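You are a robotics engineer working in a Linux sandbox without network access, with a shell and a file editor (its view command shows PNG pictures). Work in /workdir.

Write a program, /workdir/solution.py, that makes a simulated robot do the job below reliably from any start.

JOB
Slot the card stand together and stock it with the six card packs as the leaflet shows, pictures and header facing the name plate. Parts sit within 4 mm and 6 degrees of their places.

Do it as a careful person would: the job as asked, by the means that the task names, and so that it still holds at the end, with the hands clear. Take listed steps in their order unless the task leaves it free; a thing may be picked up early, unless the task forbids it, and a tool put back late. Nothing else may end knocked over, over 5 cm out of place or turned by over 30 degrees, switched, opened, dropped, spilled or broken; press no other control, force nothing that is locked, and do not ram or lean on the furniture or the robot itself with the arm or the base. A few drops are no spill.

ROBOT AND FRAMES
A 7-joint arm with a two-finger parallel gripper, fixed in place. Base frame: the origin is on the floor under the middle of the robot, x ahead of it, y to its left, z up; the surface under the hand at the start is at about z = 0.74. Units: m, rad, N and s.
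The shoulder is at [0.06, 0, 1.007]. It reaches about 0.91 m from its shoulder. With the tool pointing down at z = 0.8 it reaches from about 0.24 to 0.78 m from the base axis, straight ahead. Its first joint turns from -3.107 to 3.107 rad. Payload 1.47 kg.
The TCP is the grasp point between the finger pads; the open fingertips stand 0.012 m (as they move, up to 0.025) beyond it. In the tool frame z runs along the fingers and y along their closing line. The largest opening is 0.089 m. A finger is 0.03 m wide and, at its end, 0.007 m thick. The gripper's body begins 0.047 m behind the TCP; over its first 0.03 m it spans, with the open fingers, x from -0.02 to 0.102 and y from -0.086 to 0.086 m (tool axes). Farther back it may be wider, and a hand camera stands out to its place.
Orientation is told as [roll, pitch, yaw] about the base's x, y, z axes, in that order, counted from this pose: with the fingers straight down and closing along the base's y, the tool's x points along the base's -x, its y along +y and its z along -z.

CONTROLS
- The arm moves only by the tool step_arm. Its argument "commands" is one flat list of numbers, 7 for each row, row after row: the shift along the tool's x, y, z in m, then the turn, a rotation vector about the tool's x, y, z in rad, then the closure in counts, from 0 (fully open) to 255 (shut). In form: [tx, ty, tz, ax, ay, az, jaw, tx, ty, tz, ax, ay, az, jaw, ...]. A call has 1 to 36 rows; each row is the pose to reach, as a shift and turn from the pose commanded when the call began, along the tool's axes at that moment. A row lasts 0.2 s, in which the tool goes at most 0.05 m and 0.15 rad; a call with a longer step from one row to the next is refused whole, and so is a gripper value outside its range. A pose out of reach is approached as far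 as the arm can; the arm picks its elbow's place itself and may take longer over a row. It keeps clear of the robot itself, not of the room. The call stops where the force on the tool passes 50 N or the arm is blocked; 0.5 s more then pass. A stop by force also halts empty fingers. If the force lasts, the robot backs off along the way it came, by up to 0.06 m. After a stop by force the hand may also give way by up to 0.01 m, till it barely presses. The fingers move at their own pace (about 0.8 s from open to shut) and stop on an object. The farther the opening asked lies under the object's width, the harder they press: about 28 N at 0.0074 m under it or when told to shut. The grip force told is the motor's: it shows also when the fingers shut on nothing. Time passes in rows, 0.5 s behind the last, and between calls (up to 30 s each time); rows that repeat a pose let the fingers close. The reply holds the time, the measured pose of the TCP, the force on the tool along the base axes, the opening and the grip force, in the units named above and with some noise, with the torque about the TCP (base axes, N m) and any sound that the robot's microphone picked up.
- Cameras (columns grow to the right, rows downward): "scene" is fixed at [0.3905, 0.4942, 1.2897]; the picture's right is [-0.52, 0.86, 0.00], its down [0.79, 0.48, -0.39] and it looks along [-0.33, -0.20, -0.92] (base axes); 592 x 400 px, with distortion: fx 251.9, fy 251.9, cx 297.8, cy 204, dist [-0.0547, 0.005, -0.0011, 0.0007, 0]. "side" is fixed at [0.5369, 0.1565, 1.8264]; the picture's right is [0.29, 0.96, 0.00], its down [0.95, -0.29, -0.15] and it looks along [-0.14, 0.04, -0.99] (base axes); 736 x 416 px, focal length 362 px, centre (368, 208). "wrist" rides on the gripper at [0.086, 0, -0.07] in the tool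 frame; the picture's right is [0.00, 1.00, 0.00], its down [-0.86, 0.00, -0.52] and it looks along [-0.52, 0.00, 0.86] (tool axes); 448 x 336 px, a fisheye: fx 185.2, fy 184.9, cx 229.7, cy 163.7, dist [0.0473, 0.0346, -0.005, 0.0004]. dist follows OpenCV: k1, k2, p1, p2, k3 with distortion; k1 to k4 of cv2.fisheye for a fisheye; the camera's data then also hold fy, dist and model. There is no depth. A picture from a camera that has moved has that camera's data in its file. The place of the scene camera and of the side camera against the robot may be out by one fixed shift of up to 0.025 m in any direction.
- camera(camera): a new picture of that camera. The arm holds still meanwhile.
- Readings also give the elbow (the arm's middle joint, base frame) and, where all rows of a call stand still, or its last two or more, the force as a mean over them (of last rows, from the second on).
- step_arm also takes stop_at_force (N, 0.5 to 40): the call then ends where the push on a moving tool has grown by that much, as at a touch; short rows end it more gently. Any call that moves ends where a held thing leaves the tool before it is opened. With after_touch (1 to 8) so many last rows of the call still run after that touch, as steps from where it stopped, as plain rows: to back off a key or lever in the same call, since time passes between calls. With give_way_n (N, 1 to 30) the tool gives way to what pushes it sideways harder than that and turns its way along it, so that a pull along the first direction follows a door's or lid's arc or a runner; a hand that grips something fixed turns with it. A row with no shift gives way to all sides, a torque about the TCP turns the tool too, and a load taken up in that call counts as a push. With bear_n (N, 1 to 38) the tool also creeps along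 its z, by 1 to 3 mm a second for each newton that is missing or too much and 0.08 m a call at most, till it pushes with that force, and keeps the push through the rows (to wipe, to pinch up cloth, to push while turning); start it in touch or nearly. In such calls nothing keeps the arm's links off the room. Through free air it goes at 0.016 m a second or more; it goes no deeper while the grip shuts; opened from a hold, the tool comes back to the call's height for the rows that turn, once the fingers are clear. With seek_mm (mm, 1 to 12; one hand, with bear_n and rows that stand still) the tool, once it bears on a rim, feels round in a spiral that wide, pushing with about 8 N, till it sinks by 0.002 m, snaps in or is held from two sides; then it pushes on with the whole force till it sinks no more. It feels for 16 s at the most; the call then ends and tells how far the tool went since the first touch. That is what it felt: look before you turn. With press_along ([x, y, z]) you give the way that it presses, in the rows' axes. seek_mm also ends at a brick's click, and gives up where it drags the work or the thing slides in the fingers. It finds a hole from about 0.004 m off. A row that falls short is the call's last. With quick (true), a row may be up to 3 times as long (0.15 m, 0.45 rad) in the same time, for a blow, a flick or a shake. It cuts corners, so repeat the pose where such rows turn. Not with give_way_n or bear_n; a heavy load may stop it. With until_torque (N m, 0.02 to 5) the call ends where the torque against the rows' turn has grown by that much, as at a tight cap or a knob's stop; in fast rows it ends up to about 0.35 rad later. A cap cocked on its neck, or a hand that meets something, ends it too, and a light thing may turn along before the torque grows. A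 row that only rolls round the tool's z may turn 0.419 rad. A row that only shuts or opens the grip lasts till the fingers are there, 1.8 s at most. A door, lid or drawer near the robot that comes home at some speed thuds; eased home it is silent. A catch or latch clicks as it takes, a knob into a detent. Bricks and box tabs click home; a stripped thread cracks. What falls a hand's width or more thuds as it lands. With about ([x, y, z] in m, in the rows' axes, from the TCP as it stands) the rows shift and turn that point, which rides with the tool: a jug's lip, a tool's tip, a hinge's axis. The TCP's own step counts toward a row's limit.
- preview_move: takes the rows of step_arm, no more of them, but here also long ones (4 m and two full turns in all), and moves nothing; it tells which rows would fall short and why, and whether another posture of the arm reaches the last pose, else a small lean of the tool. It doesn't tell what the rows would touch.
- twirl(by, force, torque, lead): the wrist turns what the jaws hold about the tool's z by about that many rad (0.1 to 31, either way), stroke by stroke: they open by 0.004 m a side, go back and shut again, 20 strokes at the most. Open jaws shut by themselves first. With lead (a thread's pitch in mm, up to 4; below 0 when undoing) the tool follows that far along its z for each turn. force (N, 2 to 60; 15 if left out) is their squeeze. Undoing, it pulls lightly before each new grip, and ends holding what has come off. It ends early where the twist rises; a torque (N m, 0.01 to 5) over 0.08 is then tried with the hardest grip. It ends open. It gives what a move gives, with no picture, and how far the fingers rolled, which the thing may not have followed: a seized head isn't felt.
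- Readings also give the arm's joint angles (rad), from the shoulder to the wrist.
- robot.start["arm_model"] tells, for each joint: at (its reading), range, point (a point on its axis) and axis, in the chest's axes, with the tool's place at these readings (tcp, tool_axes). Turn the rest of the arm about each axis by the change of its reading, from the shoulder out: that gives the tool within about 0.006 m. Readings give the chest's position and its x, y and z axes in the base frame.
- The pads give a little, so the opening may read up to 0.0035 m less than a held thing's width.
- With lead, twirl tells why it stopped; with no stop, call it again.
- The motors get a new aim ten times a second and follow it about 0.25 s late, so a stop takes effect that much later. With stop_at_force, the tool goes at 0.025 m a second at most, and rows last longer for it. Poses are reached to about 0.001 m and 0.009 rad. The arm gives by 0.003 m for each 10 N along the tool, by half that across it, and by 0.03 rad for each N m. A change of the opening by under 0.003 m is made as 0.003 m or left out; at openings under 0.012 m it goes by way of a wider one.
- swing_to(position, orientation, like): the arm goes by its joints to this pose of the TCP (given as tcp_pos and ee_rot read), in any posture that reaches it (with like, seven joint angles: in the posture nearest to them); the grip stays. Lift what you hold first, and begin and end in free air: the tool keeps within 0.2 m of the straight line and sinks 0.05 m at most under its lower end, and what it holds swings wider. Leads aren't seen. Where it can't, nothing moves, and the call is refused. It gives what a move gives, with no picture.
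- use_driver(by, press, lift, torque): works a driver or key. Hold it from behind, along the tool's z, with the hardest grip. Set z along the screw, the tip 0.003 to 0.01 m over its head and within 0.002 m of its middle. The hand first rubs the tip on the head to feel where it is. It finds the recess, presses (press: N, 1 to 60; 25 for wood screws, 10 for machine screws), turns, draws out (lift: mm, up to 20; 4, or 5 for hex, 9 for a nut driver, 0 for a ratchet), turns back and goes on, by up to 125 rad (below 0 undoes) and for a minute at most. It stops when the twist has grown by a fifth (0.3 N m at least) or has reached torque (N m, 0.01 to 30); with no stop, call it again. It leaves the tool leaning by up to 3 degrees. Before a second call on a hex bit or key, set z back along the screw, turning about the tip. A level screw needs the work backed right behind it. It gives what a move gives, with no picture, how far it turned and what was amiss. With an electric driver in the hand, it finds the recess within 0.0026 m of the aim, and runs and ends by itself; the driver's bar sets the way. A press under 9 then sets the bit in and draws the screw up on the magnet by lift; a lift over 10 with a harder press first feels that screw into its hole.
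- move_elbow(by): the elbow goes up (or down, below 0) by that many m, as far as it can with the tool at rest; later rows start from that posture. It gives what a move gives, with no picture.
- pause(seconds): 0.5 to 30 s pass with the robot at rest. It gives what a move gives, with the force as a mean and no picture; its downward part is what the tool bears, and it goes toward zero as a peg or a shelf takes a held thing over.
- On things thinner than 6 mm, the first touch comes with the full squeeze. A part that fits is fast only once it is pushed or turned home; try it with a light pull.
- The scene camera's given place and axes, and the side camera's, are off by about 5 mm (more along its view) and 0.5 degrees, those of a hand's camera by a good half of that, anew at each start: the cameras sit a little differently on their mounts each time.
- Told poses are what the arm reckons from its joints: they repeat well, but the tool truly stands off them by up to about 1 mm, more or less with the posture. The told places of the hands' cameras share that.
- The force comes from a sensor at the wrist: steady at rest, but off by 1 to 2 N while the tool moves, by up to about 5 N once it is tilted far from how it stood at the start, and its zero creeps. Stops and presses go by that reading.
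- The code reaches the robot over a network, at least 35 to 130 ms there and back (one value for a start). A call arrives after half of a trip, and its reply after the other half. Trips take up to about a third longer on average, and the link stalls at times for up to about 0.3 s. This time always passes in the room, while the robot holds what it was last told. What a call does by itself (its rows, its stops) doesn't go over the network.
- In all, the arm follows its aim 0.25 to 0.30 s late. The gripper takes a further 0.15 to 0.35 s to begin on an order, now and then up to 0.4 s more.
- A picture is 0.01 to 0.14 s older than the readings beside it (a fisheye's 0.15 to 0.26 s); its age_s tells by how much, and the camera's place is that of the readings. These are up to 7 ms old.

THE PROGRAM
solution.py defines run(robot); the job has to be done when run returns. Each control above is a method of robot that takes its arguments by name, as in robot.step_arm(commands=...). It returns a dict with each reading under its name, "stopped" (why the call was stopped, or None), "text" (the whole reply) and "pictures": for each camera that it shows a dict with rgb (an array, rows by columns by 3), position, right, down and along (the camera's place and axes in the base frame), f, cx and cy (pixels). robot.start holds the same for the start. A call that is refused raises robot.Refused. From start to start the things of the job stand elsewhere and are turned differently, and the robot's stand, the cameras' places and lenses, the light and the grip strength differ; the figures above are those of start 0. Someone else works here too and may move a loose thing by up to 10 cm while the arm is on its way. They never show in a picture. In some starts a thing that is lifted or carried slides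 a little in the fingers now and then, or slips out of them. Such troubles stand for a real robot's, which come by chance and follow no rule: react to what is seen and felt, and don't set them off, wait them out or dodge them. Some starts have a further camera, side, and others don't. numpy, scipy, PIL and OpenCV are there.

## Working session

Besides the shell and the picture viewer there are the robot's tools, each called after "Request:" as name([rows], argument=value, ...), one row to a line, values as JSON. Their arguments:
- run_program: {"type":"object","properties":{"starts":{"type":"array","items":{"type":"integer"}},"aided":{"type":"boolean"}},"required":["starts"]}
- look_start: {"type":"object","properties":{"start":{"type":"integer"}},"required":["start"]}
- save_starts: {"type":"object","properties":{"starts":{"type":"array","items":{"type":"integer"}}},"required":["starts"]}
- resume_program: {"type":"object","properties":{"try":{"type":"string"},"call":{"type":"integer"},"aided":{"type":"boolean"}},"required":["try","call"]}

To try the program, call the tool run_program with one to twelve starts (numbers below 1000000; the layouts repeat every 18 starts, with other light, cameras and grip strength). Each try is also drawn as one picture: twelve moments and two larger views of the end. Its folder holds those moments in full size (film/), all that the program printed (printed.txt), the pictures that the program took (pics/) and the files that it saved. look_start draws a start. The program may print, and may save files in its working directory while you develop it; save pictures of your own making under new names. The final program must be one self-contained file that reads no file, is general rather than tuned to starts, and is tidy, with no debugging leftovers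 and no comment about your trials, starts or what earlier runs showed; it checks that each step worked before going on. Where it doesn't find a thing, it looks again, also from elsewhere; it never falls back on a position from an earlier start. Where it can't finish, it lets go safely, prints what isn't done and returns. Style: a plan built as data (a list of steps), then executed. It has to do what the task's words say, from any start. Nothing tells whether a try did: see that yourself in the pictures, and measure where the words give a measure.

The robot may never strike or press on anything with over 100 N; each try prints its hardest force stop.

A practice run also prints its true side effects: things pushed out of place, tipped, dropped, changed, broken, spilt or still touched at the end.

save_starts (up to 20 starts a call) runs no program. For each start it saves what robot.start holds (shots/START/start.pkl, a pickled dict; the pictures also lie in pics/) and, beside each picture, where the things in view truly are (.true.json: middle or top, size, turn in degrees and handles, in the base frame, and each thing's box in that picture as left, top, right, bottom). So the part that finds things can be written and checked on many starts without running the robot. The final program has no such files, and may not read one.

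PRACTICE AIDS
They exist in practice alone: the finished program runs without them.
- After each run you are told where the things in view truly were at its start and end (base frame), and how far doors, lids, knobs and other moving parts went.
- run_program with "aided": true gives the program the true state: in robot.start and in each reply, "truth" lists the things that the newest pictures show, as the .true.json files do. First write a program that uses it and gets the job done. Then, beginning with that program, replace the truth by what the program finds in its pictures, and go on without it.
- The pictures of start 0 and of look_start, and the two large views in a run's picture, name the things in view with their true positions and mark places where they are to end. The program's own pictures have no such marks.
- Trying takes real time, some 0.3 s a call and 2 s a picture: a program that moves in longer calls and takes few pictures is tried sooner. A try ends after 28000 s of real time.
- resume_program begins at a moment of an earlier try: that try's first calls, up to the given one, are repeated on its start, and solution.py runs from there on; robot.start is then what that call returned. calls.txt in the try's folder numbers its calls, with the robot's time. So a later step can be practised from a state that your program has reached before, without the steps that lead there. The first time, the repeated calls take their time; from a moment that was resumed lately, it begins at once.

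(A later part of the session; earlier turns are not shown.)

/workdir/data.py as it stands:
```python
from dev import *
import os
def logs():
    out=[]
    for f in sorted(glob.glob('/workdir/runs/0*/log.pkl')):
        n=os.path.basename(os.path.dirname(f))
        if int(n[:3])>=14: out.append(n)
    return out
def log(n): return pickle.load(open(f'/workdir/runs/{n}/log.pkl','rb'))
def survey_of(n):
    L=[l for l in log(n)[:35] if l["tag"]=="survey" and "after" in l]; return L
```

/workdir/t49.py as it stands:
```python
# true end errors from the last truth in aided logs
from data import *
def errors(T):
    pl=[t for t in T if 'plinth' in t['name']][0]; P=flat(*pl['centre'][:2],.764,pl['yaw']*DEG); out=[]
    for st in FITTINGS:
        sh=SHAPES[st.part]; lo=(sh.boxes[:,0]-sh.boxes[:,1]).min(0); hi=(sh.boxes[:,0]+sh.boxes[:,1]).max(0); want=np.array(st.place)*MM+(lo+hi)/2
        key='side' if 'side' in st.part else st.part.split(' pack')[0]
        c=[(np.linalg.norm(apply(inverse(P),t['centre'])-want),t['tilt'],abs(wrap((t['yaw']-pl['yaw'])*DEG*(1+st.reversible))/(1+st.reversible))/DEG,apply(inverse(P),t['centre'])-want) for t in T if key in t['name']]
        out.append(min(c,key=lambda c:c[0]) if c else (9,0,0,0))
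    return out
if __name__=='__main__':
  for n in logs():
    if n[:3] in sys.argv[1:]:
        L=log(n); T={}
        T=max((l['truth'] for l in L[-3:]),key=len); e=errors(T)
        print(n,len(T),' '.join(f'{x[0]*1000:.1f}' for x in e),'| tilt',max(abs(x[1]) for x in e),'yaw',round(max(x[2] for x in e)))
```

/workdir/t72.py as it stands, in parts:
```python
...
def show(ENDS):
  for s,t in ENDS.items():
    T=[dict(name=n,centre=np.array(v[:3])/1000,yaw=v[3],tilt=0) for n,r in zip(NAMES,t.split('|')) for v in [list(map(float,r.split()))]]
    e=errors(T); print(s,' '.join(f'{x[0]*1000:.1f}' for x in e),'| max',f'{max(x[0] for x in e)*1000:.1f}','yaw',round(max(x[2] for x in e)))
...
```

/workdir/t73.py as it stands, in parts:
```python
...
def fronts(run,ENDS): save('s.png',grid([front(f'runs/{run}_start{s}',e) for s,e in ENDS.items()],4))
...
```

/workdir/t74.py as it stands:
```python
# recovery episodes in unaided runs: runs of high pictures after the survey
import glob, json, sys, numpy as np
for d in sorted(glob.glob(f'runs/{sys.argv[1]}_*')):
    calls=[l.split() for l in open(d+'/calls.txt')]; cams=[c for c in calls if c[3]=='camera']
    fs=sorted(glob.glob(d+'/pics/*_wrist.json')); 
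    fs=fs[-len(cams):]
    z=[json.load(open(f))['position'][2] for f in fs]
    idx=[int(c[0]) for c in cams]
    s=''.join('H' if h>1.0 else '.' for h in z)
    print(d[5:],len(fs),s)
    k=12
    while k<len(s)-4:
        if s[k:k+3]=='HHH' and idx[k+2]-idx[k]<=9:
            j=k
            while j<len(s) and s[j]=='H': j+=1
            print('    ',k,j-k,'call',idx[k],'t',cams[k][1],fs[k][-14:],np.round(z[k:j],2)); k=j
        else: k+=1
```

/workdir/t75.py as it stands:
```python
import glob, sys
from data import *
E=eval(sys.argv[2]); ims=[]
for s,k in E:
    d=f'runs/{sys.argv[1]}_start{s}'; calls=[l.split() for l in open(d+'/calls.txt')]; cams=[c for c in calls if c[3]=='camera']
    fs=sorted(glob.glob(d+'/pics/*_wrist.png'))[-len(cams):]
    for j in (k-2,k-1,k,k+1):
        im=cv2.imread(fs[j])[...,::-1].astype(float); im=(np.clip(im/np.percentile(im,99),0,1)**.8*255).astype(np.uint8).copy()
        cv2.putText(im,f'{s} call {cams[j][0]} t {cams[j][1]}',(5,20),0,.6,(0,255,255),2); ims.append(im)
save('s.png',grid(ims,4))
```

Request:
run_program(starts=[150,151,152,153,154,155,156,157,158,159])

```text
start 150: the program ran to its end; ended at 713 s after 357 calls; force stops 0; side effects: none; picture: runs/072_start150/film.png
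truly, at the start (base frame, m): stand plinth middle [0.391, 0.175, 0.755], turned 149.0 degrees; stepped side middle [0.287, 0.416, 0.824], turned -135.0 degrees; stepped side middle [0.331, 0.46, 0.824], turned -135.0 degrees; low rail middle [0.191, 0.32, 0.771], turned -45.0 degrees; tall rail middle [0.222, 0.351, 0.788], turned -45.0 degrees; tall rail middle [0.254, 0.383, 0.788], turned -45.0 degrees; header panel middle [0.368, 0.496, 0.814], turned -45.0 degrees; divided shelf middle [0.685, 0.107, 0.772], turned -45.0 degrees; strawberry card pack middle [0.604, 0.064, 0.784], turned -114.0 degrees; strawberry card pack middle [0.598, -0.092, 0.784], turned 120.0 degrees; divided shelf middle [0.731, 0.153, 0.772], turned -45.0 degrees; sunflower card pack middle [0.747, -0.021, 0.784], turned 48.0 degrees; sunflower card pack middle [0.674, 0.001, 0.784], turned 131.0 degrees; divided shelf middle [0.551, 0.326, 0.772], turned -45.0 degrees; rose card pack middle [0.798, 0.154, 0.784], turned 126.0 degrees; rose card pack middle [0.542, 0.0, 0.784], turned -63.0 degrees
truly, at the end (base frame, m): stand plinth middle [0.391, 0.175, 0.755], turned 149.0 degrees; stepped side middle [0.461, 0.133, 0.825], turned 149.0 degrees; stepped side middle [0.322, 0.216, 0.825], turned 149.0 degrees; low rail middle [0.418, 0.22, 0.786], turned 149.0 degrees; tall rail middle [0.4, 0.19, 0.803], turned -31.0 degrees; tall rail middle [0.382, 0.16, 0.837], turned -31.0 degrees; header panel middle [0.364, 0.13, 0.897], turned 149.0 degrees; divided shelf middle [0.373, 0.144, 0.864], turned 149.0 degrees; strawberry card pack middle [0.447, 0.183, 0.813], turned 149.0 degrees; strawberry card pack middle [0.372, 0.225, 0.813], turned 149.0 degrees; divided shelf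 middle [0.39, 0.174, 0.83], turned 149.0 degrees; sunflower card pack middle [0.428, 0.152, 0.847], turned 149.0 degrees; sunflower card pack middle [0.353, 0.196, 0.847], turned 149.0 degrees; divided shelf middle [0.409, 0.204, 0.796], turned -31.0 degrees; rose card pack middle [0.336, 0.167, 0.881], turned 149.0 degrees; rose card pack middle [0.409, 0.123, 0.881], turned 149.0 degrees
The stand is built and stocked.

start 151: the program ran to its end; ended at 784 s after 382 calls; force stops 0; side effects: none; picture: runs/072_start151/film.png
truly, at the start (base frame, m): stand plinth middle [0.486, 0.253, 0.755], turned -41.0 degrees; stepped side middle [0.39, 0.484, 0.824], turned -137.0 degrees; stepped side middle [0.435, 0.527, 0.824], turned -137.0 degrees; low rail middle [0.291, 0.39, 0.771], turned -47.0 degrees; tall rail middle [0.323, 0.421, 0.788], turned -47.0 degrees; tall rail middle [0.356, 0.452, 0.788], turned -47.0 degrees; header panel middle [0.472, 0.562, 0.814], turned -47.0 degrees; divided shelf middle [0.78, 0.165, 0.772], turned -47.0 degrees; strawberry card pack middle [0.863, 0.063, 0.784], turned 7.0 degrees; strawberry card pack middle [0.634, 0.015, 0.784], turned -52.0 degrees; divided shelf middle [0.91, 0.187, 0.772], turned -93.0 degrees; sunflower card pack middle [0.696, 0.067, 0.784], turned 43.0 degrees; sunflower card pack middle [0.676, 0.145, 0.784], turned -143.0 degrees; divided shelf middle [0.604, 0.38, 0.772], turned 91.0 degrees; rose card pack middle [0.685, -0.096, 0.784], turned 124.0 degrees; rose card pack middle [0.741, -0.053, 0.784], turned 55.0 degrees
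truly, at the end (base frame, m): stand plinth middle [0.486, 0.253, 0.755], turned -41.0 degrees; stepped side middle [0.426, 0.306, 0.825], turned -41.0 degrees; stepped side middle [0.546, 0.199, 0.825], turned -41.0 degrees; low rail middle [0.451, 0.213, 0.786], turned 138.0 degrees; tall rail middle [0.475, 0.24, 0.803], turned -42.0 degrees; tall rail middle [0.498, 0.266, 0.837], turned 138.0 degrees; header panel middle [0.521, 0.292, 0.897], turned -42.0 degrees; divided shelf middle [0.463, 0.227, 0.796], turned -42.0 degrees; strawberry card pack middle [0.494, 0.197, 0.813], turned -42.0 degrees; strawberry card pack middle [0.43, 0.255, 0.813], turned -42.0 degrees; divided shelf middle [0.51, 0.279, 0.864], turned -42.0 degrees; sunflower card pack middle [0.453, 0.281, 0.847], turned -42.0 degrees; sunflower card pack middle [0.517, 0.223, 0.847], turned -42.0 degrees; divided shelf middle [0.486, 0.253, 0.83], turned 138.0 degrees; rose card pack middle [0.476, 0.307, 0.881], turned -41.0 degrees; rose card pack middle [0.541, 0.25, 0.881], turned -42.0 degrees
The stand is built and stocked.

start 152: the program ran to its end; ended at 757 s after 378 calls; force stops 0; side effects: none; picture: runs/072_start152/film.png
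truly, at the start (base frame, m): stand plinth middle [0.448, 0.146, 0.755], turned 78.0 degrees; stepped side middle [0.33, 0.358, 0.824], turned -135.0 degrees; stepped side middle [0.374, 0.402, 0.824], turned -135.0 degrees; low rail middle [0.233, 0.262, 0.771], turned -45.0 degrees; tall rail middle [0.265, 0.293, 0.788], turned -45.0 degrees; tall rail middle [0.297, 0.325, 0.788], turned -45.0 degrees; header panel middle [0.41, 0.438, 0.814], turned -45.0 degrees; divided shelf middle [0.728, 0.049, 0.772], turned -45.0 degrees; strawberry card pack middle [0.804, -0.071, 0.784], turned 41.0 degrees; strawberry card pack middle [0.766, -0.183, 0.753], turned 75.0 degrees; divided shelf middle [0.861, 0.091, 0.772], turned -148.0 degrees; sunflower card pack middle [0.718, -0.039, 0.784], turned -42.0 degrees; sunflower card pack middle [0.577, -0.03, 0.784], turned 32.0 degrees; divided shelf middle [0.594, 0.269, 0.772], turned -45.0 degrees; rose card pack middle [0.636, 0.042, 0.784], turned -42.0 degrees; rose card pack middle [0.653, -0.088, 0.784], turned 95.0 degrees
truly, at the end (base frame, m): stand plinth middle [0.448, 0.146, 0.755], turned 78.0 degrees; stepped side middle [0.431, 0.067, 0.825], turned 78.0 degrees; stepped side middle [0.465, 0.225, 0.825], turned 78.0 degrees; low rail middle [0.499, 0.135, 0.786], turned 78.0 degrees; tall rail middle [0.465, 0.142, 0.803], turned -102.0 degrees; tall rail middle [0.431, 0.15, 0.837], turned 78.0 degrees; header panel middle [0.397, 0.157, 0.897], turned 78.0 degrees; divided shelf middle [0.448, 0.147, 0.83], turned 78.0 degrees; strawberry card pack middle [0.492, 0.181, 0.813], turned 78.0 degrees; strawberry card pack middle [0.473, 0.096, 0.813], turned 78.0 degrees; divided shelf middle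 [0.482, 0.139, 0.796], turned -102.0 degrees; sunflower card pack middle [0.457, 0.187, 0.847], turned 78.0 degrees; sunflower card pack middle [0.439, 0.103, 0.847], turned 78.0 degrees; divided shelf middle [0.413, 0.153, 0.864], turned 78.0 degrees; rose card pack middle [0.404, 0.111, 0.881], turned 78.0 degrees; rose card pack middle [0.422, 0.195, 0.881], turned 78.0 degrees
The stand is built and stocked.

start 153: the program ran to its end; ended at 647 s after 346 calls; force stops 0; side effects: none; picture: runs/072_start153/film.png
truly, at the start (base frame, m): stand plinth middle [0.486, 0.257, 0.755], turned 54.0 degrees; stepped side middle [0.307, 0.453, 0.824], turned -131.0 degrees; stepped side middle [0.348, 0.5, 0.824], turned -131.0 degrees; low rail middle [0.218, 0.35, 0.771], turned -41.0 degrees; tall rail middle [0.248, 0.384, 0.788], turned -41.0 degrees; tall rail middle [0.277, 0.418, 0.788], turned -41.0 degrees; header panel middle [0.382, 0.539, 0.814], turned -41.0 degrees; divided shelf middle [0.727, 0.174, 0.772], turned -41.0 degrees; strawberry card pack middle [0.593, 0.111, 0.784], turned -38.0 degrees; strawberry card pack middle [0.676, 0.002, 0.784], turned 20.0 degrees; divided shelf middle [0.84, 0.242, 0.772], turned 23.0 degrees; sunflower card pack middle [0.723, 0.085, 0.784], turned -38.0 degrees; sunflower card pack middle [0.555, 0.049, 0.784], turned 62.0 degrees; divided shelf middle [0.565, 0.404, 0.772], turned -47.0 degrees; rose card pack middle [0.584, -0.031, 0.784], turned -49.0 degrees; rose card pack middle [0.771, 0.024, 0.784], turned -135.0 degrees
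truly, at the end (base frame, m): stand plinth middle [0.486, 0.257, 0.755], turned 54.0 degrees; stepped side middle [0.438, 0.192, 0.825], turned 54.0 degrees; stepped side middle [0.533, 0.323, 0.825], turned 54.0 degrees; low rail middle [0.528, 0.226, 0.786], turned 54.0 degrees; tall rail middle [0.5, 0.247, 0.803], turned 54.0 degrees; tall rail middle [0.471, 0.268, 0.837], turned 54.0 degrees; header panel middle [0.444, 0.288, 0.897], turned 54.0 degrees; divided shelf middle [0.458, 0.279, 0.864], turned 54.0 degrees; strawberry card pack middle [0.49, 0.202, 0.813], turned 54.0 degrees; strawberry card pack middle [0.54, 0.271, 0.813], turned 54.0 degrees; divided shelf middle [0.486, 0.258, 0.83], turned 54.0 degrees; sunflower card pack middle [0.51, 0.292, 0.847], turned 54.0 degrees; sunflower card pack middle [0.461, 0.221, 0.847], turned 54.0 degrees; divided shelf middle [0.514, 0.237, 0.796], turned -126.0 degrees; rose card pack middle [0.433, 0.243, 0.881], turned 54.0 degrees; rose card pack middle [0.483, 0.312, 0.881], turned 54.0 degrees
The stand is built and stocked.

start 154: the program ran to its end; ended at 969 s after 460 calls; force stops 0; side effects: none; picture: runs/072_start154/film.png
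truly, at the start (base frame, m): stand plinth middle [0.437, 0.243, 0.755], turned -129.0 degrees; stepped side middle [0.324, 0.421, 0.824], turned -134.0 degrees; stepped side middle [0.367, 0.465, 0.824], turned -134.0 degrees; low rail middle [0.229, 0.323, 0.771], turned -44.0 degrees; tall rail middle [0.26, 0.355, 0.788], turned -44.0 degrees; tall rail middle [0.292, 0.387, 0.788], turned -44.0 degrees; header panel middle [0.403, 0.502, 0.814], turned -44.0 degrees; divided shelf middle [0.727, 0.118, 0.772], turned -44.0 degrees; strawberry card pack middle [0.598, 0.054, 0.784], turned -74.0 degrees; strawberry card pack middle [0.699, -0.126, 0.783], turned 102.0 degrees; divided shelf middle [0.869, 0.179, 0.772], turned 75.0 degrees; sunflower card pack middle [0.737, 0.026, 0.784], turned -55.0 degrees; sunflower card pack middle [0.531, -0.017, 0.784], turned -27.0 degrees; divided shelf middle [0.59, 0.335, 0.772], turned -44.0 degrees; rose card pack middle [0.635, 0.109, 0.784], turned -41.0 degrees; rose card pack middle [0.714, -0.042, 0.784], turned 102.0 degrees
truly, at the end (base frame, m): stand plinth middle [0.437, 0.243, 0.755], turned -129.0 degrees; stepped side middle [0.489, 0.305, 0.825], turned -129.0 degrees; stepped side middle [0.386, 0.18, 0.825], turned -129.0 degrees; low rail middle [0.397, 0.276, 0.786], turned -129.0 degrees; tall rail middle [0.424, 0.254, 0.803], turned 51.0 degrees; tall rail middle [0.452, 0.231, 0.837], turned 51.0 degrees; header panel middle [0.479, 0.209, 0.897], turned -130.0 degrees; divided shelf middle [0.466, 0.221, 0.864], turned -129.0 degrees; strawberry card pack middle [0.384, 0.231, 0.813], turned -129.0 degrees; strawberry card pack middle [0.438, 0.297, 0.813], turned -129.0 degrees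; divided shelf middle [0.439, 0.243, 0.83], turned 51.0 degrees; sunflower card pack middle [0.411, 0.209, 0.847], turned -129.0 degrees; sunflower card pack middle [0.465, 0.276, 0.847], turned -127.0 degrees; divided shelf middle [0.411, 0.264, 0.796], turned 51.0 degrees; rose card pack middle [0.492, 0.254, 0.881], turned -129.0 degrees; rose card pack middle [0.438, 0.188, 0.881], turned -129.0 degrees
The stand is built and stocked.

start 155: the program ran to its end; ended at 674 s after 334 calls; force stops 0; side effects: none; picture: runs/072_start155/film.png
truly, at the start (base frame, m): stand plinth middle [0.493, 0.207, 0.755], turned -138.0 degrees; stepped side middle [0.371, 0.399, 0.824], turned -134.0 degrees; stepped side middle [0.414, 0.443, 0.824], turned -134.0 degrees; low rail middle [0.276, 0.301, 0.771], turned -44.0 degrees; tall rail middle [0.307, 0.333, 0.788], turned -44.0 degrees; tall rail middle [0.339, 0.365, 0.788], turned -44.0 degrees; header panel middle [0.45, 0.48, 0.814], turned -44.0 degrees; divided shelf middle [0.797, 0.093, 0.772], turned 125.0 degrees; strawberry card pack middle [0.636, 0.04, 0.784], turned -41.0 degrees; strawberry card pack middle [0.634, -0.113, 0.784], turned -38.0 degrees; divided shelf middle [0.801, 0.178, 0.772], turned 140.0 degrees; sunflower card pack middle [0.771, 0.023, 0.784], turned -41.0 degrees; sunflower card pack middle [0.591, -0.006, 0.784], turned -48.0 degrees; divided shelf middle [0.663, 0.293, 0.772], turned 132.0 degrees; rose card pack middle [0.699, 0.075, 0.784], turned -112.0 degrees; rose card pack middle [0.813, -0.064, 0.784], turned -65.0 degrees
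truly, at the end (base frame, m): stand plinth middle [0.493, 0.207, 0.755], turned -138.0 degrees; stepped side middle [0.554, 0.26, 0.825], turned -138.0 degrees; stepped side middle [0.433, 0.153, 0.825], turned -138.0 degrees; low rail middle [0.458, 0.246, 0.786], turned -138.0 degrees; tall rail middle [0.482, 0.219, 0.803], turned 42.0 degrees; tall rail middle [0.505, 0.193, 0.837], turned -138.0 degrees; header panel middle [0.528, 0.167, 0.897], turned -138.0 degrees; divided shelf middle [0.517, 0.18, 0.864], turned 42.0 degrees; strawberry card pack middle [0.503, 0.261, 0.813], turned -139.0 degrees; strawberry card pack middle [0.438, 0.205, 0.813], turned -138.0 degrees; divided shelf middle [0.493, 0.206, 0.83], turned 42.0 degrees; sunflower card pack middle [0.461, 0.177, 0.847], turned -138.0 degrees; sunflower card pack middle [0.525, 0.235, 0.847], turned -139.0 degrees; divided shelf middle [0.471, 0.232, 0.796], turned -138.0 degrees; rose card pack middle [0.484, 0.152, 0.881], turned -138.0 degrees; rose card pack middle [0.549, 0.208, 0.881], turned -138.0 degrees
The stand is built and stocked.

start 156: the program ran to its end; ended at 739 s after 375 calls; force stops 0; side effects: none; picture: runs/072_start156/film.png
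truly, at the start (base frame, m): stand plinth middle [0.371, 0.22, 0.755], turned 84.0 degrees; stepped side middle [0.231, 0.446, 0.824], turned -135.0 degrees; stepped side middle [0.275, 0.489, 0.824], turned -135.0 degrees; low rail middle [0.134, 0.349, 0.771], turned -45.0 degrees; tall rail middle [0.166, 0.381, 0.788], turned -45.0 degrees; tall rail middle [0.198, 0.413, 0.788], turned -45.0 degrees; header panel middle [0.312, 0.526, 0.814], turned -45.0 degrees; divided shelf middle [0.628, 0.136, 0.772], turned -45.0 degrees; strawberry card pack middle [0.49, 0.083, 0.784], turned -42.0 degrees; strawberry card pack middle [0.534, -0.075, 0.784], turned -149.0 degrees; divided shelf middle [0.717, 0.053, 0.772], turned 47.0 degrees; sunflower card pack middle [0.769, 0.197, 0.784], turned -129.0 degrees; sunflower card pack middle [0.606, 0.06, 0.784], turned -64.0 degrees; divided shelf middle [0.495, 0.355, 0.772], turned -45.0 degrees; rose card pack middle [0.636, 0.215, 0.784], turned 142.0 degrees; rose card pack middle [0.699, 0.137, 0.784], turned -28.0 degrees
truly, at the end (base frame, m): stand plinth middle [0.372, 0.22, 0.755], turned 84.0 degrees; stepped side middle [0.363, 0.14, 0.825], turned 84.0 degrees; stepped side middle [0.379, 0.301, 0.825], turned 84.0 degrees; low rail middle [0.423, 0.215, 0.786], turned -96.0 degrees; tall rail middle [0.388, 0.218, 0.803], turned -96.0 degrees; tall rail middle [0.354, 0.222, 0.837], turned 84.0 degrees; header panel middle [0.319, 0.225, 0.897], turned 84.0 degrees; divided shelf middle [0.336, 0.224, 0.864], turned 84.0 degrees; strawberry card pack middle [0.411, 0.259, 0.813], turned 84.0 degrees; strawberry card pack middle [0.403, 0.174, 0.813], turned 84.0 degrees; divided shelf middle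 [0.371, 0.221, 0.83], turned -95.0 degrees; sunflower card pack middle [0.373, 0.263, 0.847], turned 86.0 degrees; sunflower card pack middle [0.367, 0.176, 0.847], turned 84.0 degrees; divided shelf middle [0.405, 0.216, 0.796], turned -96.0 degrees; rose card pack middle [0.341, 0.267, 0.881], turned 85.0 degrees; rose card pack middle [0.332, 0.181, 0.881], turned 84.0 degrees
The stand is built and stocked.

start 157: the program ran to its end; ended at 1001 s after 459 calls; force stops 0; side effects: none; picture: runs/072_start157/film.png
truly, at the start (base frame, m): stand plinth middle [0.464, 0.346, 0.755], turned 153.0 degrees; stepped side middle [0.301, 0.538, 0.824], turned -132.0 degrees; stepped side middle [0.342, 0.584, 0.824], turned -132.0 degrees; low rail middle [0.209, 0.437, 0.771], turned -42.0 degrees; tall rail middle [0.239, 0.47, 0.788], turned -42.0 degrees; tall rail middle [0.269, 0.504, 0.788], turned -42.0 degrees; header panel middle [0.377, 0.622, 0.814], turned -42.0 degrees; divided shelf middle [0.714, 0.25, 0.772], turned -42.0 degrees; strawberry card pack middle [0.625, 0.194, 0.784], turned -128.0 degrees; strawberry card pack middle [0.554, 0.066, 0.784], turned -50.0 degrees; divided shelf middle [0.758, 0.298, 0.772], turned -42.0 degrees; sunflower card pack middle [0.856, 0.28, 0.784], turned -32.0 degrees; sunflower card pack middle [0.535, 0.142, 0.784], turned -46.0 degrees; divided shelf middle [0.595, 0.446, 0.772], turned 118.0 degrees; rose card pack middle [0.718, 0.168, 0.784], turned -76.0 degrees; rose card pack middle [0.678, 0.014, 0.784], turned -143.0 degrees
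truly, at the end (base frame, m): stand plinth middle [0.464, 0.346, 0.755], turned 153.0 degrees; stepped side middle [0.536, 0.309, 0.825], turned 153.0 degrees; stepped side middle [0.391, 0.382, 0.825], turned 153.0 degrees; low rail middle [0.487, 0.392, 0.786], turned 153.0 degrees; tall rail middle [0.471, 0.361, 0.803], turned 153.0 degrees; tall rail middle [0.455, 0.329, 0.837], turned -27.0 degrees; header panel middle [0.44, 0.298, 0.897], turned 153.0 degrees; divided shelf middle [0.463, 0.345, 0.83], turned -26.0 degrees; strawberry card pack middle [0.441, 0.396, 0.813], turned 154.0 degrees; strawberry card pack middle [0.517, 0.357, 0.813], turned 153.0 degrees; divided shelf middle [0.447, 0.314, 0.864], turned 153.0 degrees; sunflower card pack middle [0.502, 0.326, 0.847], turned 153.0 degrees; sunflower card pack middle [0.426, 0.365, 0.847], turned 154.0 degrees; divided shelf middle [0.479, 0.376, 0.796], turned 153.0 degrees; rose card pack middle [0.409, 0.335, 0.881], turned 153.0 degrees; rose card pack middle [0.487, 0.295, 0.881], turned 153.0 degrees
The stand is built and stocked.

start 158: the program ran to its end; ended at 667 s after 341 calls; force stops 0; side effects: none; picture: runs/072_start158/film.png
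truly, at the start (base frame, m): stand plinth middle [0.544, 0.152, 0.755], turned -32.0 degrees; stepped side middle [0.392, 0.38, 0.824], turned -134.0 degrees; stepped side middle [0.435, 0.425, 0.824], turned -134.0 degrees; low rail middle [0.297, 0.282, 0.771], turned -44.0 degrees; tall rail middle [0.328, 0.314, 0.788], turned -44.0 degrees; tall rail middle [0.36, 0.347, 0.788], turned -44.0 degrees; header panel middle [0.47, 0.462, 0.814], turned -44.0 degrees; divided shelf middle [0.796, 0.08, 0.772], turned -44.0 degrees; strawberry card pack middle [0.66, 0.024, 0.784], turned -41.0 degrees; strawberry card pack middle [0.698, -0.102, 0.784], turned -48.0 degrees; divided shelf middle [0.916, 0.113, 0.772], turned -32.0 degrees; sunflower card pack middle [0.657, -0.115, 0.784], turned 137.0 degrees; sunflower card pack middle [0.615, -0.023, 0.784], turned -48.0 degrees; divided shelf middle [0.658, 0.296, 0.772], turned -44.0 degrees; rose card pack middle [0.726, 0.057, 0.784], turned 97.0 degrees; rose card pack middle [0.781, -0.048, 0.784], turned -51.0 degrees
truly, at the end (base frame, m): stand plinth middle [0.544, 0.152, 0.755], turned -32.0 degrees; stepped side middle [0.476, 0.196, 0.825], turned -32.0 degrees; stepped side middle [0.613, 0.11, 0.825], turned -32.0 degrees; low rail middle [0.517, 0.108, 0.786], turned -32.0 degrees; tall rail middle [0.535, 0.138, 0.803], turned 148.0 degrees; tall rail middle [0.554, 0.168, 0.837], turned 148.0 degrees; header panel middle [0.572, 0.197, 0.897], turned -32.0 degrees; divided shelf middle [0.526, 0.124, 0.796], turned -32.0 degrees; strawberry card pack middle [0.489, 0.147, 0.813], turned -32.0 degrees; strawberry card pack middle [0.562, 0.101, 0.813], turned -32.0 degrees; divided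 shelf middle [0.563, 0.182, 0.864], turned -32.0 degrees; sunflower card pack middle [0.58, 0.129, 0.847], turned -32.0 degrees; sunflower card pack middle [0.507, 0.176, 0.847], turned -32.0 degrees; divided shelf middle [0.545, 0.153, 0.83], turned 148.0 degrees; rose card pack middle [0.526, 0.204, 0.881], turned -33.0 degrees; rose card pack middle [0.599, 0.159, 0.881], turned -32.0 degrees
The stand is built and stocked.

start 159: the program ran to its end; ended at 613 s after 316 calls; force stops 0; side effects: none; picture: runs/072_start159/film.png
truly, at the start (base frame, m): stand plinth middle [0.442, 0.134, 0.755], turned 45.0 degrees; stepped side middle [0.299, 0.389, 0.824], turned -135.0 degrees; stepped side middle [0.342, 0.433, 0.824], turned -135.0 degrees; low rail middle [0.203, 0.292, 0.771], turned -45.0 degrees; tall rail middle [0.235, 0.324, 0.788], turned -45.0 degrees; tall rail middle [0.266, 0.356, 0.788], turned -45.0 degrees; header panel middle [0.379, 0.47, 0.814], turned -45.0 degrees; divided shelf middle [0.7, 0.084, 0.772], turned -45.0 degrees; strawberry card pack middle [0.563, 0.029, 0.784], turned -42.0 degrees; strawberry card pack middle [0.561, -0.082, 0.784], turned -157.0 degrees; divided shelf middle [0.834, 0.154, 0.772], turned 4.0 degrees; sunflower card pack middle [0.661, -0.077, 0.784], turned 155.0 degrees; sunflower card pack middle [0.517, -0.017, 0.784], turned -49.0 degrees; divided shelf middle [0.564, 0.302, 0.772], turned -45.0 degrees; rose card pack middle [0.621, 0.05, 0.784], turned -82.0 degrees; rose card pack middle [0.626, -0.15, 0.784], turned 103.0 degrees
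truly, at the end (base frame, m): stand plinth middle [0.442, 0.134, 0.755], turned 45.0 degrees; stepped side middle [0.385, 0.077, 0.825], turned 45.0 degrees; stepped side middle [0.499, 0.192, 0.825], turned 45.0 degrees; low rail middle [0.479, 0.097, 0.786], turned 45.0 degrees; tall rail middle [0.454, 0.122, 0.803], turned -135.0 degrees; tall rail middle [0.429, 0.147, 0.837], turned -135.0 degrees; header panel middle [0.405, 0.171, 0.897], turned 45.0 degrees; divided shelf middle [0.417, 0.16, 0.864], turned 45.0 degrees; strawberry card pack middle [0.437, 0.078, 0.813], turned 45.0 degrees; strawberry card pack middle [0.498, 0.14, 0.813], turned 46.0 degrees; divided shelf middle [0.467, 0.111, 0.796], turned -135.0 degrees; sunflower card pack middle [0.472, 0.165, 0.847], turned 45.0 degrees; sunflower card pack middle [0.411, 0.104, 0.847], turned 45.0 degrees; divided shelf middle [0.442, 0.135, 0.83], turned -135.0 degrees; rose card pack middle [0.446, 0.191, 0.881], turned 45.0 degrees; rose card pack middle [0.386, 0.13, 0.881], turned 45.0 degrees
The stand is built and stocked.
```

```bash
cd /workdir; cat t73.py t72.py | head -70; cat > e072.py <<'E'
from t73 import *
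ENDS = {
150: "391 175 755 149|461 133 825 149|322 216 825 149|418 220 786 149|400 190 803 -31|382 160 837 -31|364 130 897 149|373 144 864 149|447 183 813 149|372 225 813 149|390 174 830 149|428 152 847 149|353 196 847 149|409 204 796 -31|336 167 881 149|409 123 881 149",
151: "486 253 755 -41|426 306 825 -41|546 199 825 -41|451 213 786 138|475 240 803 -42|498 266 837 138|521 292 897 -42|463 227 796 -42|494 197 813 -42|430 255 813 -42|510 279 864 -42|453 281 847 -42|517 223 847 -42|486 253 830 138|476 307 881 -41|541 250 881 -42",
152: "448 146 755 78|431 67 825 78|465 225 825 78|499 135 786 78|465 142 803 -102|431 150 837 78|397 157 897 78|448 147 830 78|492 181 813 78|473 96 813 78|482 139 796 -102|457 187 847 78|439 103 847 78|413 153 864 78|404 111 881 78|422 195 881 78",
153: "486 257 755 54|438 192 825 54|533 323 825 54|528 226 786 54|500 247 803 54|471 268 837 54|444 288 897 54|458 279 864 54|490 202 813 54|540 271 813 54|486 258 830 54|510 292 847 54|461 221 847 54|514 237 796 -126|433 243 881 54|483 312 881 54",
154: "437 243 755 -129|489 305 825 -129|386 180 825 -129|397 276 786 -129|424 254 803 51|452 231 837 51|479 209 897 -130|466 221 864 -129|384 231 813 -129|438 297 813 -129|439 243 830 51|411 209 847 -129|465 276 847 -127|411 264 796 51|492 254 881 -129|438 188 881 -129",
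155: "493 207 755 -138|554 260 825 -138|433 153 825 -138|458 246 786 -138|482 219 803 42|505 193 837 -138|528 167 897 -138|517 180 864 42|503 261 813 -139|438 205 813 -138|493 206 830 42|461 177 847 -138|525 235 847 -139|471 232 796 -138|484 152 881 -138|549 208 881 -138",
156: "372 220 755 84|363 140 825 84|379 301 825 84|423 215 786 -96|388 218 803 -96|354 222 837 84|319 225 897 84|336 224 864 84|411 259 813 84|403 174 813 84|371 221 830 -95|373 263 847 86|367 176 847 84|405 216 796 -96|341 267 881 85|332 181 881 84",
157: "464 346 755 153|536 309 825 153|391 382 825 153|487 392 786 153|471 361 803 153|455 329 837 -27|440 298 897 153|463 345 830 -26|441 396 813 154|517 357 813 153|447 314 864 153|502 326 847 153|426 365 847 154|479 376 796 153|409 335 881 153|487 295 881 153",
158: "544 152 755 -32|476 196 825 -32|613 110 825 -32|517 108 786 -32|535 138 803 148|554 168 837 148|572 197 897 -32|526 124 796 -32|489 147 813 -32|562 101 813 -32|563 182 864 -32|580 129 847 -32|507 176 847 -32|545 153 830 148|526 204 881 -33|599 159 881 -32",
159: "442 134 755 45|385 77 825 45|499 192 825 45|479 97 786 45|454 122 803 -135|429 147 837 -135|405 171 897 45|417 160 864 45|437 78 813 45|498 140 813 46|467 111 796 -135|472 165 847 45|411 104 847 45|442 135 830 -135|446 191 881 45|386 130 881 45",
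}
show(ENDS); fronts('072',ENDS)
E
python3 e072.py; python3 t74.py 072
```

```text
# rectified front views of the finished stand from the last pictures of unaided runs
import glob, json
from t72 import *
def front(d, end):
    v=list(map(float,end.split('|')[0].split())); pl=flat(v[0]/1000,v[1]/1000,.764,v[3]*DEG); best=None
    for f in sorted(glob.glob(d+'/pics/*_wrist.json'))[-3:]:
        j=json.load(open(f)); j['rgb']=cv2.imread(f[:-4]+'png')[...,::-1]
        p=Picture(j,Body('camera',None,CAMERA),0.004); e=apply(inverse(pl),p.pose[:3,3])
        if best is None or e[1]<best[0]: best=(e[1],p)
    p=best[1]; eye=p.pose[:3,3]; c=apply(pl,(0,0,.085)); z=unit(c-eye); x=unit(np.cross(z,Z)); y=np.cross(z,x)
    u,v=np.meshgrid(np.linspace(-.115,.115,380),np.linspace(-.11,.11,360)); im=sample(p.rgb,p.project(c+u[...,None]*x+v[...,None]*y),cv2.INTER_CUBIC)
    im=(np.clip(im/np.percentile(im,99.5),0,1)**.4*255).astype(np.uint8).copy(); cv2.putText(im,d[5:],(5,20),0,.6,(0,255,255),2); return im
def fronts(run,ENDS): save('s.png',grid([front(f'runs/{run}_start{s}',e) for s,e in ENDS.items()],4))
if __name__=='__main__': fronts('042',ENDS)
from t49 import *
ENDS = {
110: "530 276 755 -45|473 333 825 -45|588 219 825 -45|493 238 786 135|518 264 803 135|543 288 837 135|567 313 897 -45|505 251 796 -45|536 219 813 -45|474 281 813 -45|555 300 864 135|499 306 847 -45|561 244 847 -45|531 276 830 135|524 331 881 -45|586 270 881 -45",
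111: "460 206 755 -45|404 264 825 -45|518 149 825 -45|423 169 786 135|448 194 803 135|473 219 837 -45|498 243 897 -45|486 231 864 -45|406 214 813 -45|467 152 813 -45|436 183 796 135|491 175 847 -45|430 237 847 -45|460 207 830 -45|454 262 881 -45|516 201 881 -45",
112: "495 265 755 56|449 199 825 55|541 333 825 55|538 236 786 56|509 256 803 -124|480 276 837 -124|451 295 897 56|523 246 796 56|549 282 813 55|500 211 813 56|466 286 864 -124|470 230 847 56|519 302 847 55|494 266 830 -124|442 250 881 56|490 322 881 56",
113: "395 319 755 -155|469 353 825 -155|322 285 825 -155|374 366 786 -155|388 334 803 25|403 303 837 25|418 271 897 -155|410 286 864 25|341 333 813 -155|420 370 813 -156|396 318 830 25|356 301 847 -156|435 337 847 -155|381 350 796 25|449 305 881 -155|371 269 881 -155",
114: "391 175 755 149|460 133 825 149|321 217 825 149|418 220 786 -31|400 190 803 -31|382 160 837 -31|364 130 897 149|408 205 796 -31|372 227 813 149|446 182 813 149|372 145 864 149|428 153 847 149|353 198 847 149|390 175 830 -31|336 169 881 149|410 124 881 149",
115: "486 253 755 -41|426 307 825 -41|547 199 825 -41|452 214 786 -42|475 240 803 139|498 267 837 139|521 293 897 -41|464 227 796 -41|496 197 813 -42|431 255 813 -41|510 280 864 -41|453 281 847 -41|519 224 847 -41|486 254 830 -41|477 308 881 -41|542 250 881 -41",
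116: "448 146 755 78|431 67 825 78|465 225 825 78|499 135 786 -102|465 142 803 78|431 149 837 -102|397 157 897 78|414 153 864 78|492 180 813 78|473 95 813 78|482 139 796 -102|458 188 847 78|440 104 847 78|447 146 830 78|404 111 881 78|424 196 881 78",
117: "486 257 755 54|438 192 825 54|534 323 825 54|528 226 786 -126|499 247 803 -126|471 268 837 -126|443 288 897 54|457 278 864 54|488 201 813 54|541 271 813 54|485 257 830 54|512 292 847 54|460 222 847 54|513 237 796 -127|432 243 881 54|484 313 881 54",
118: "438 243 755 -129|489 305 825 -129|386 180 825 -129|397 276 786 51|424 254 803 -129|452 231 837 -129|479 209 897 -129|466 220 864 -129|382 232 813 -130|439 298 813 -130|438 242 830 51|410 210 847 -129|465 277 847 -129|411 264 796 51|492 254 881 -130|437 188 881 -129",
119: "493 207 755 -138|554 260 825 -139|433 153 825 -139|459 246 786 -138|482 219 803 -138|505 193 837 42|528 167 897 -138|517 180 864 41|502 263 813 -139|438 205 813 -138|471 233 796 42|461 178 847 -138|526 236 847 -139|494 206 830 -138|484 151 881 -139|549 209 881 -138",
}
NAMES="plinth,side,side,low rail,tall rail,tall rail,header,shelf,strawberry,strawberry,shelf,sunflower,sunflower,shelf,rose,rose".split(',')
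def show(ENDS):
  for s,t in ENDS.items():
    T=[dict(name=n,centre=np.array(v[:3])/1000,yaw=v[3],tilt=0) for n,r in zip(NAMES,t.split('|')) for v in [list(map(float,r.split()))]]
    e=errors(T); print(s,' '.join(f'{x[0]*1000:.1f}' for x in e),'| max',f'{max(x[0] for x in e)*1000:.1f}','yaw',round(max(x[2] for x in e)))
if __name__=='__main__': show(ENDS)
150 0.2 1.3 0.3 0.3 0.3 0.3 1.1 1.5 1.1 0.4 1.0 1.7 2.1 2.0 1.9 | max 2.1 yaw 0
151 1.6 1.6 0.7 0.6 0.6 0.9 1.2 0.5 0.7 1.3 1.9 1.4 2.5 1.6 2.2 | max 2.5 yaw 1
152 0.7 0.7 0.5 0.5 0.5 0.4 1.0 1.1 0.6 1.6 0.8 1.9 0.3 1.7 1.6 | max 1.9 yaw 0
153 0.9 0.9 0.6 0.4 1.1 0.6 1.5 1.1 0.8 0.6 0.8 2.0 1.2 0.6 1.2 | max 2.0 yaw 0
154 1.5 0.4 0.9 0.7 1.7 1.6 1.9 2.1 1.7 1.4 0.4 1.6 1.4 1.9 1.5 | max 2.1 yaw 2
155 1.5 0.8 0.3 1.3 1.1 1.0 1.3 1.1 1.8 1.8 1.5 0.8 2.1 2.2 0.4 | max 2.2 yaw 1
156 1.1 1.5 1.3 1.4 0.7 1.0 1.3 1.5 1.9 1.2 1.7 2.3 3.6 0.8 0.9 | max 3.6 yaw 2
157 0.6 1.0 1.2 1.2 1.8 1.3 1.5 1.5 1.6 1.6 2.0 1.1 0.6 1.2 1.5 | max 2.0 yaw 1
158 1.3 1.2 1.0 0.9 1.4 0.6 0.7 1.5 1.8 0.9 0.9 2.2 0.8 2.6 1.3 | max 2.6 yaw 1
159 0.9 0.7 0.3 0.6 0.9 0.3 1.4 1.1 1.8 1.8 2.7 1.3 1.3 1.6 1.9 | max 2.7 yaw 1
072_start150 101 HHHHHHHHHHH.........HHH..........H...HH..H...HHH..H.........HH.H......HH.H..HH.H..HH.H............HHH
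     20 3 call 68 t 145.6 086_wrist.json [1.02 1.02 1.02]
     45 3 call 165 t 343.7 197_wrist.json [1.02 1.02 1.02]
072_start151 107 HHHHHHHHHHH......................H...HH..H....H.........HH.H..HHHH.HH.H..HH....HHH..HH.H................HHH
     62 4 call 236 t 488.3 273_wrist.json [1.05 1.05 1.05 1.02]
     79 3 call 294 t 599.3 335_wrist.json [1.05 1.05 1.05]
072_start152 106 HHHHHHHHHHH..................H...HH..H..................HH.H..HH.H........HH.H.....................HH..HHH
072_start153 101 HHHHHHHHHHH......HHH....HHH..............H...HH..H..............HH.H..HH.H..HH.H..HH.H............HHH
     17 3 call 58 t 137.4 074_wrist.json [1.05 1.05 1.05]
     24 3 call 81 t 184.0 102_wrist.json [1.02 1.02 1.02]
072_start154 129 HHHHHHHHHHH.............HHH..........H...HH..H.......HHH.......HH.H..HHH..HHHHHHHHHHHHH......HH.H........HH.H..HHH............HHH
     24 3 call 85 t 176.5 104_wrist.json [1.02 1.02 1.02]
     53 3 call 199 t 402.6 231_wrist.json [1.07 1.07 1.07]
     69 3 call 258 t 519.4 295_wrist.json [1.05 1.05 1.05]
     74 13 call 276 t 556.5 314_wrist.json [1.05 1.05 1.05 1.05 1.05 1.05 1.05 1.11 1.09 1.09 1.09 1.11 1.11]
     111 3 call 398 t 847.3 443_wrist.json [1.05 1.05 1.05]
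072_start155 93 HHHHHHHHHHH..................H...HHHHHH..H..............HH.H..HH.H........HH..............HHH
     34 5 call 118 t 237.3 143_wrist.json [1.11 1.08 1.1  1.1  1.1 ]
072_start156 107 HHHHHHHHHHH.....HHH..............H...HH..H..............HHH..HH.H..HH.H........HH..........HHH..........HHH
     16 3 call 48 t 118.8 061_wrist.json [1.02 1.02 1.02]
     56 3 call 205 t 411.2 238_wrist.json [1.05 1.05 1.05]
     91 3 call 322 t 623.1 363_wrist.json [1.05 1.05 1.05]
072_start157 128 HHHHHHHHHHH..........HHH.....HHH..HHH..........H...HH..H....HHH.....HHH.......HH.H..HH.H..HHH.......HHH..................HH..HHH
     21 3 call 69 t 157.2 086_wrist.json [1.02 1.02 1.02]
     29 3 call 97 t 208.7 118_wrist.json [1.02 1.02 1.02]
     34 3 call 114 t 239.6 138_wrist.json [1.05 1.05 1.05]
     60 3 call 219 t 459.2 254_wrist.json [1.05 1.05 1.05]
     68 3 call 247 t 515.0 284_wrist.json [1.07 1.07 1.07]
     90 3 call 327 t 666.4 368_wrist.json [1.05 1.05 1.05]
     100 3 call 359 t 788.0 403_wrist.json [1.03 1.03 1.02]
072_start158 93 HHHHHHHHHHH......................H...HH..H....H.........HH.H..HH.H..HH.H..HH.H............HHH
072_start159 93 HHHHHHHHHHH..................H...HH..H....H.............HH.H..HH.H..HH.H..HH.H............HHH
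```

View /workdir/v/s.png

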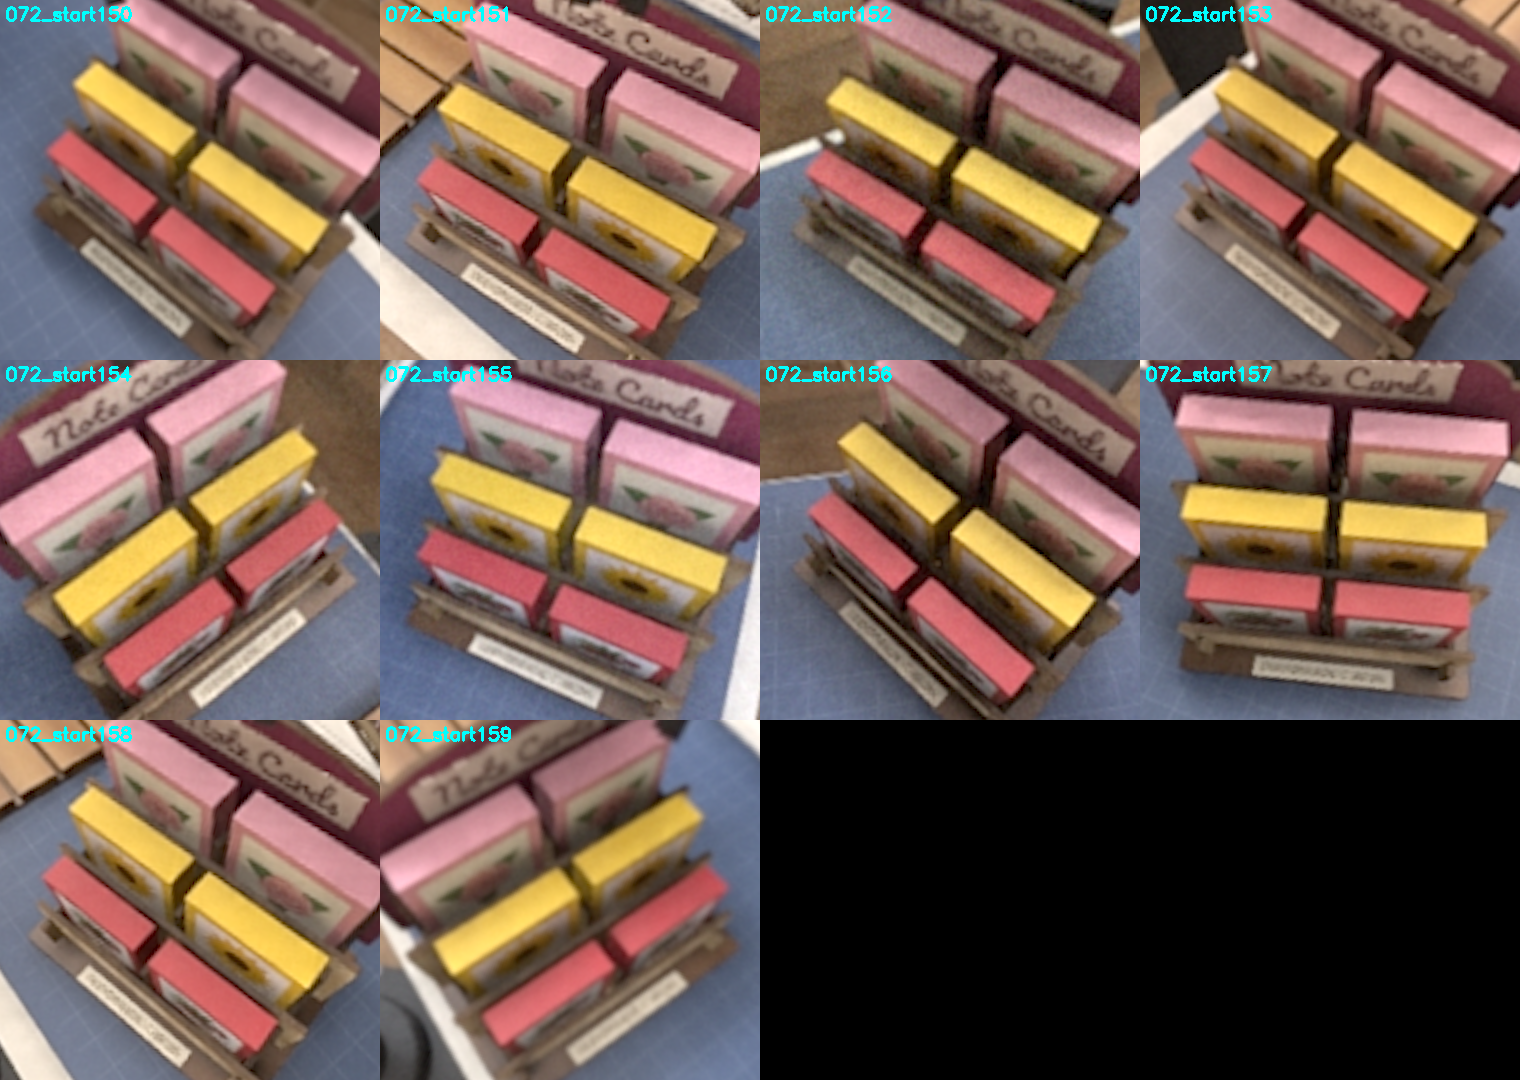

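View /workdir/runs/072_start156/film.png

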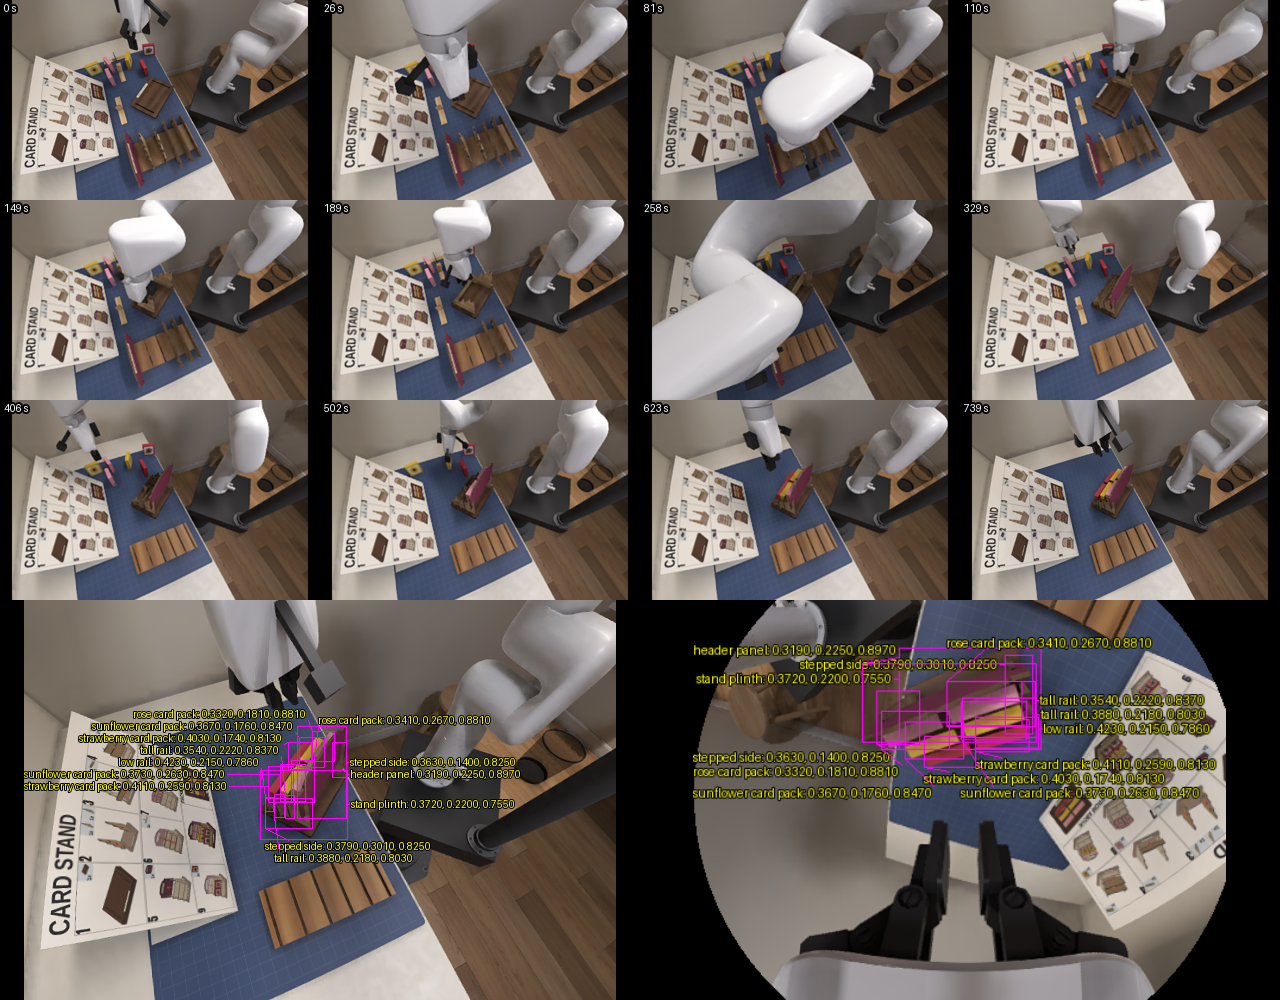

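```bash
cd /workdir; head -30 runs/072_start157/calls.txt; ls runs/072_start157; python3 t75.py 072 "[(150,20),(150,45),(151,62),(151,79),(153,17),(153,24)]"
```

```text
1 2.0 s step_arm
2 2.1 s camera
3 9.7 s step_arm
4 9.8 s camera
5 13.6 s step_arm
6 13.6 s camera
7 19.3 s step_arm
8 19.4 s camera
9 22.7 s step_arm
10 22.7 s camera
11 25.6 s step_arm
12 25.7 s camera
13 28.9 s step_arm
14 29.0 s camera
15 32.5 s step_arm
16 32.5 s camera
17 41.2 s step_arm
18 41.3 s camera
19 45.6 s step_arm
20 45.7 s camera
21 49.9 s step_arm
22 50.0 s camera
23 82.2 s step_arm
24 87.2 s step_arm
25 87.3 s camera
26 88.6 s step_arm
27 90.6 s step_arm
28 92.0 s step_arm
29 92.1 s camera
30 93.6 s step_arm
calls.txt
film
film.png
pics
printed.txt
solution.py
```

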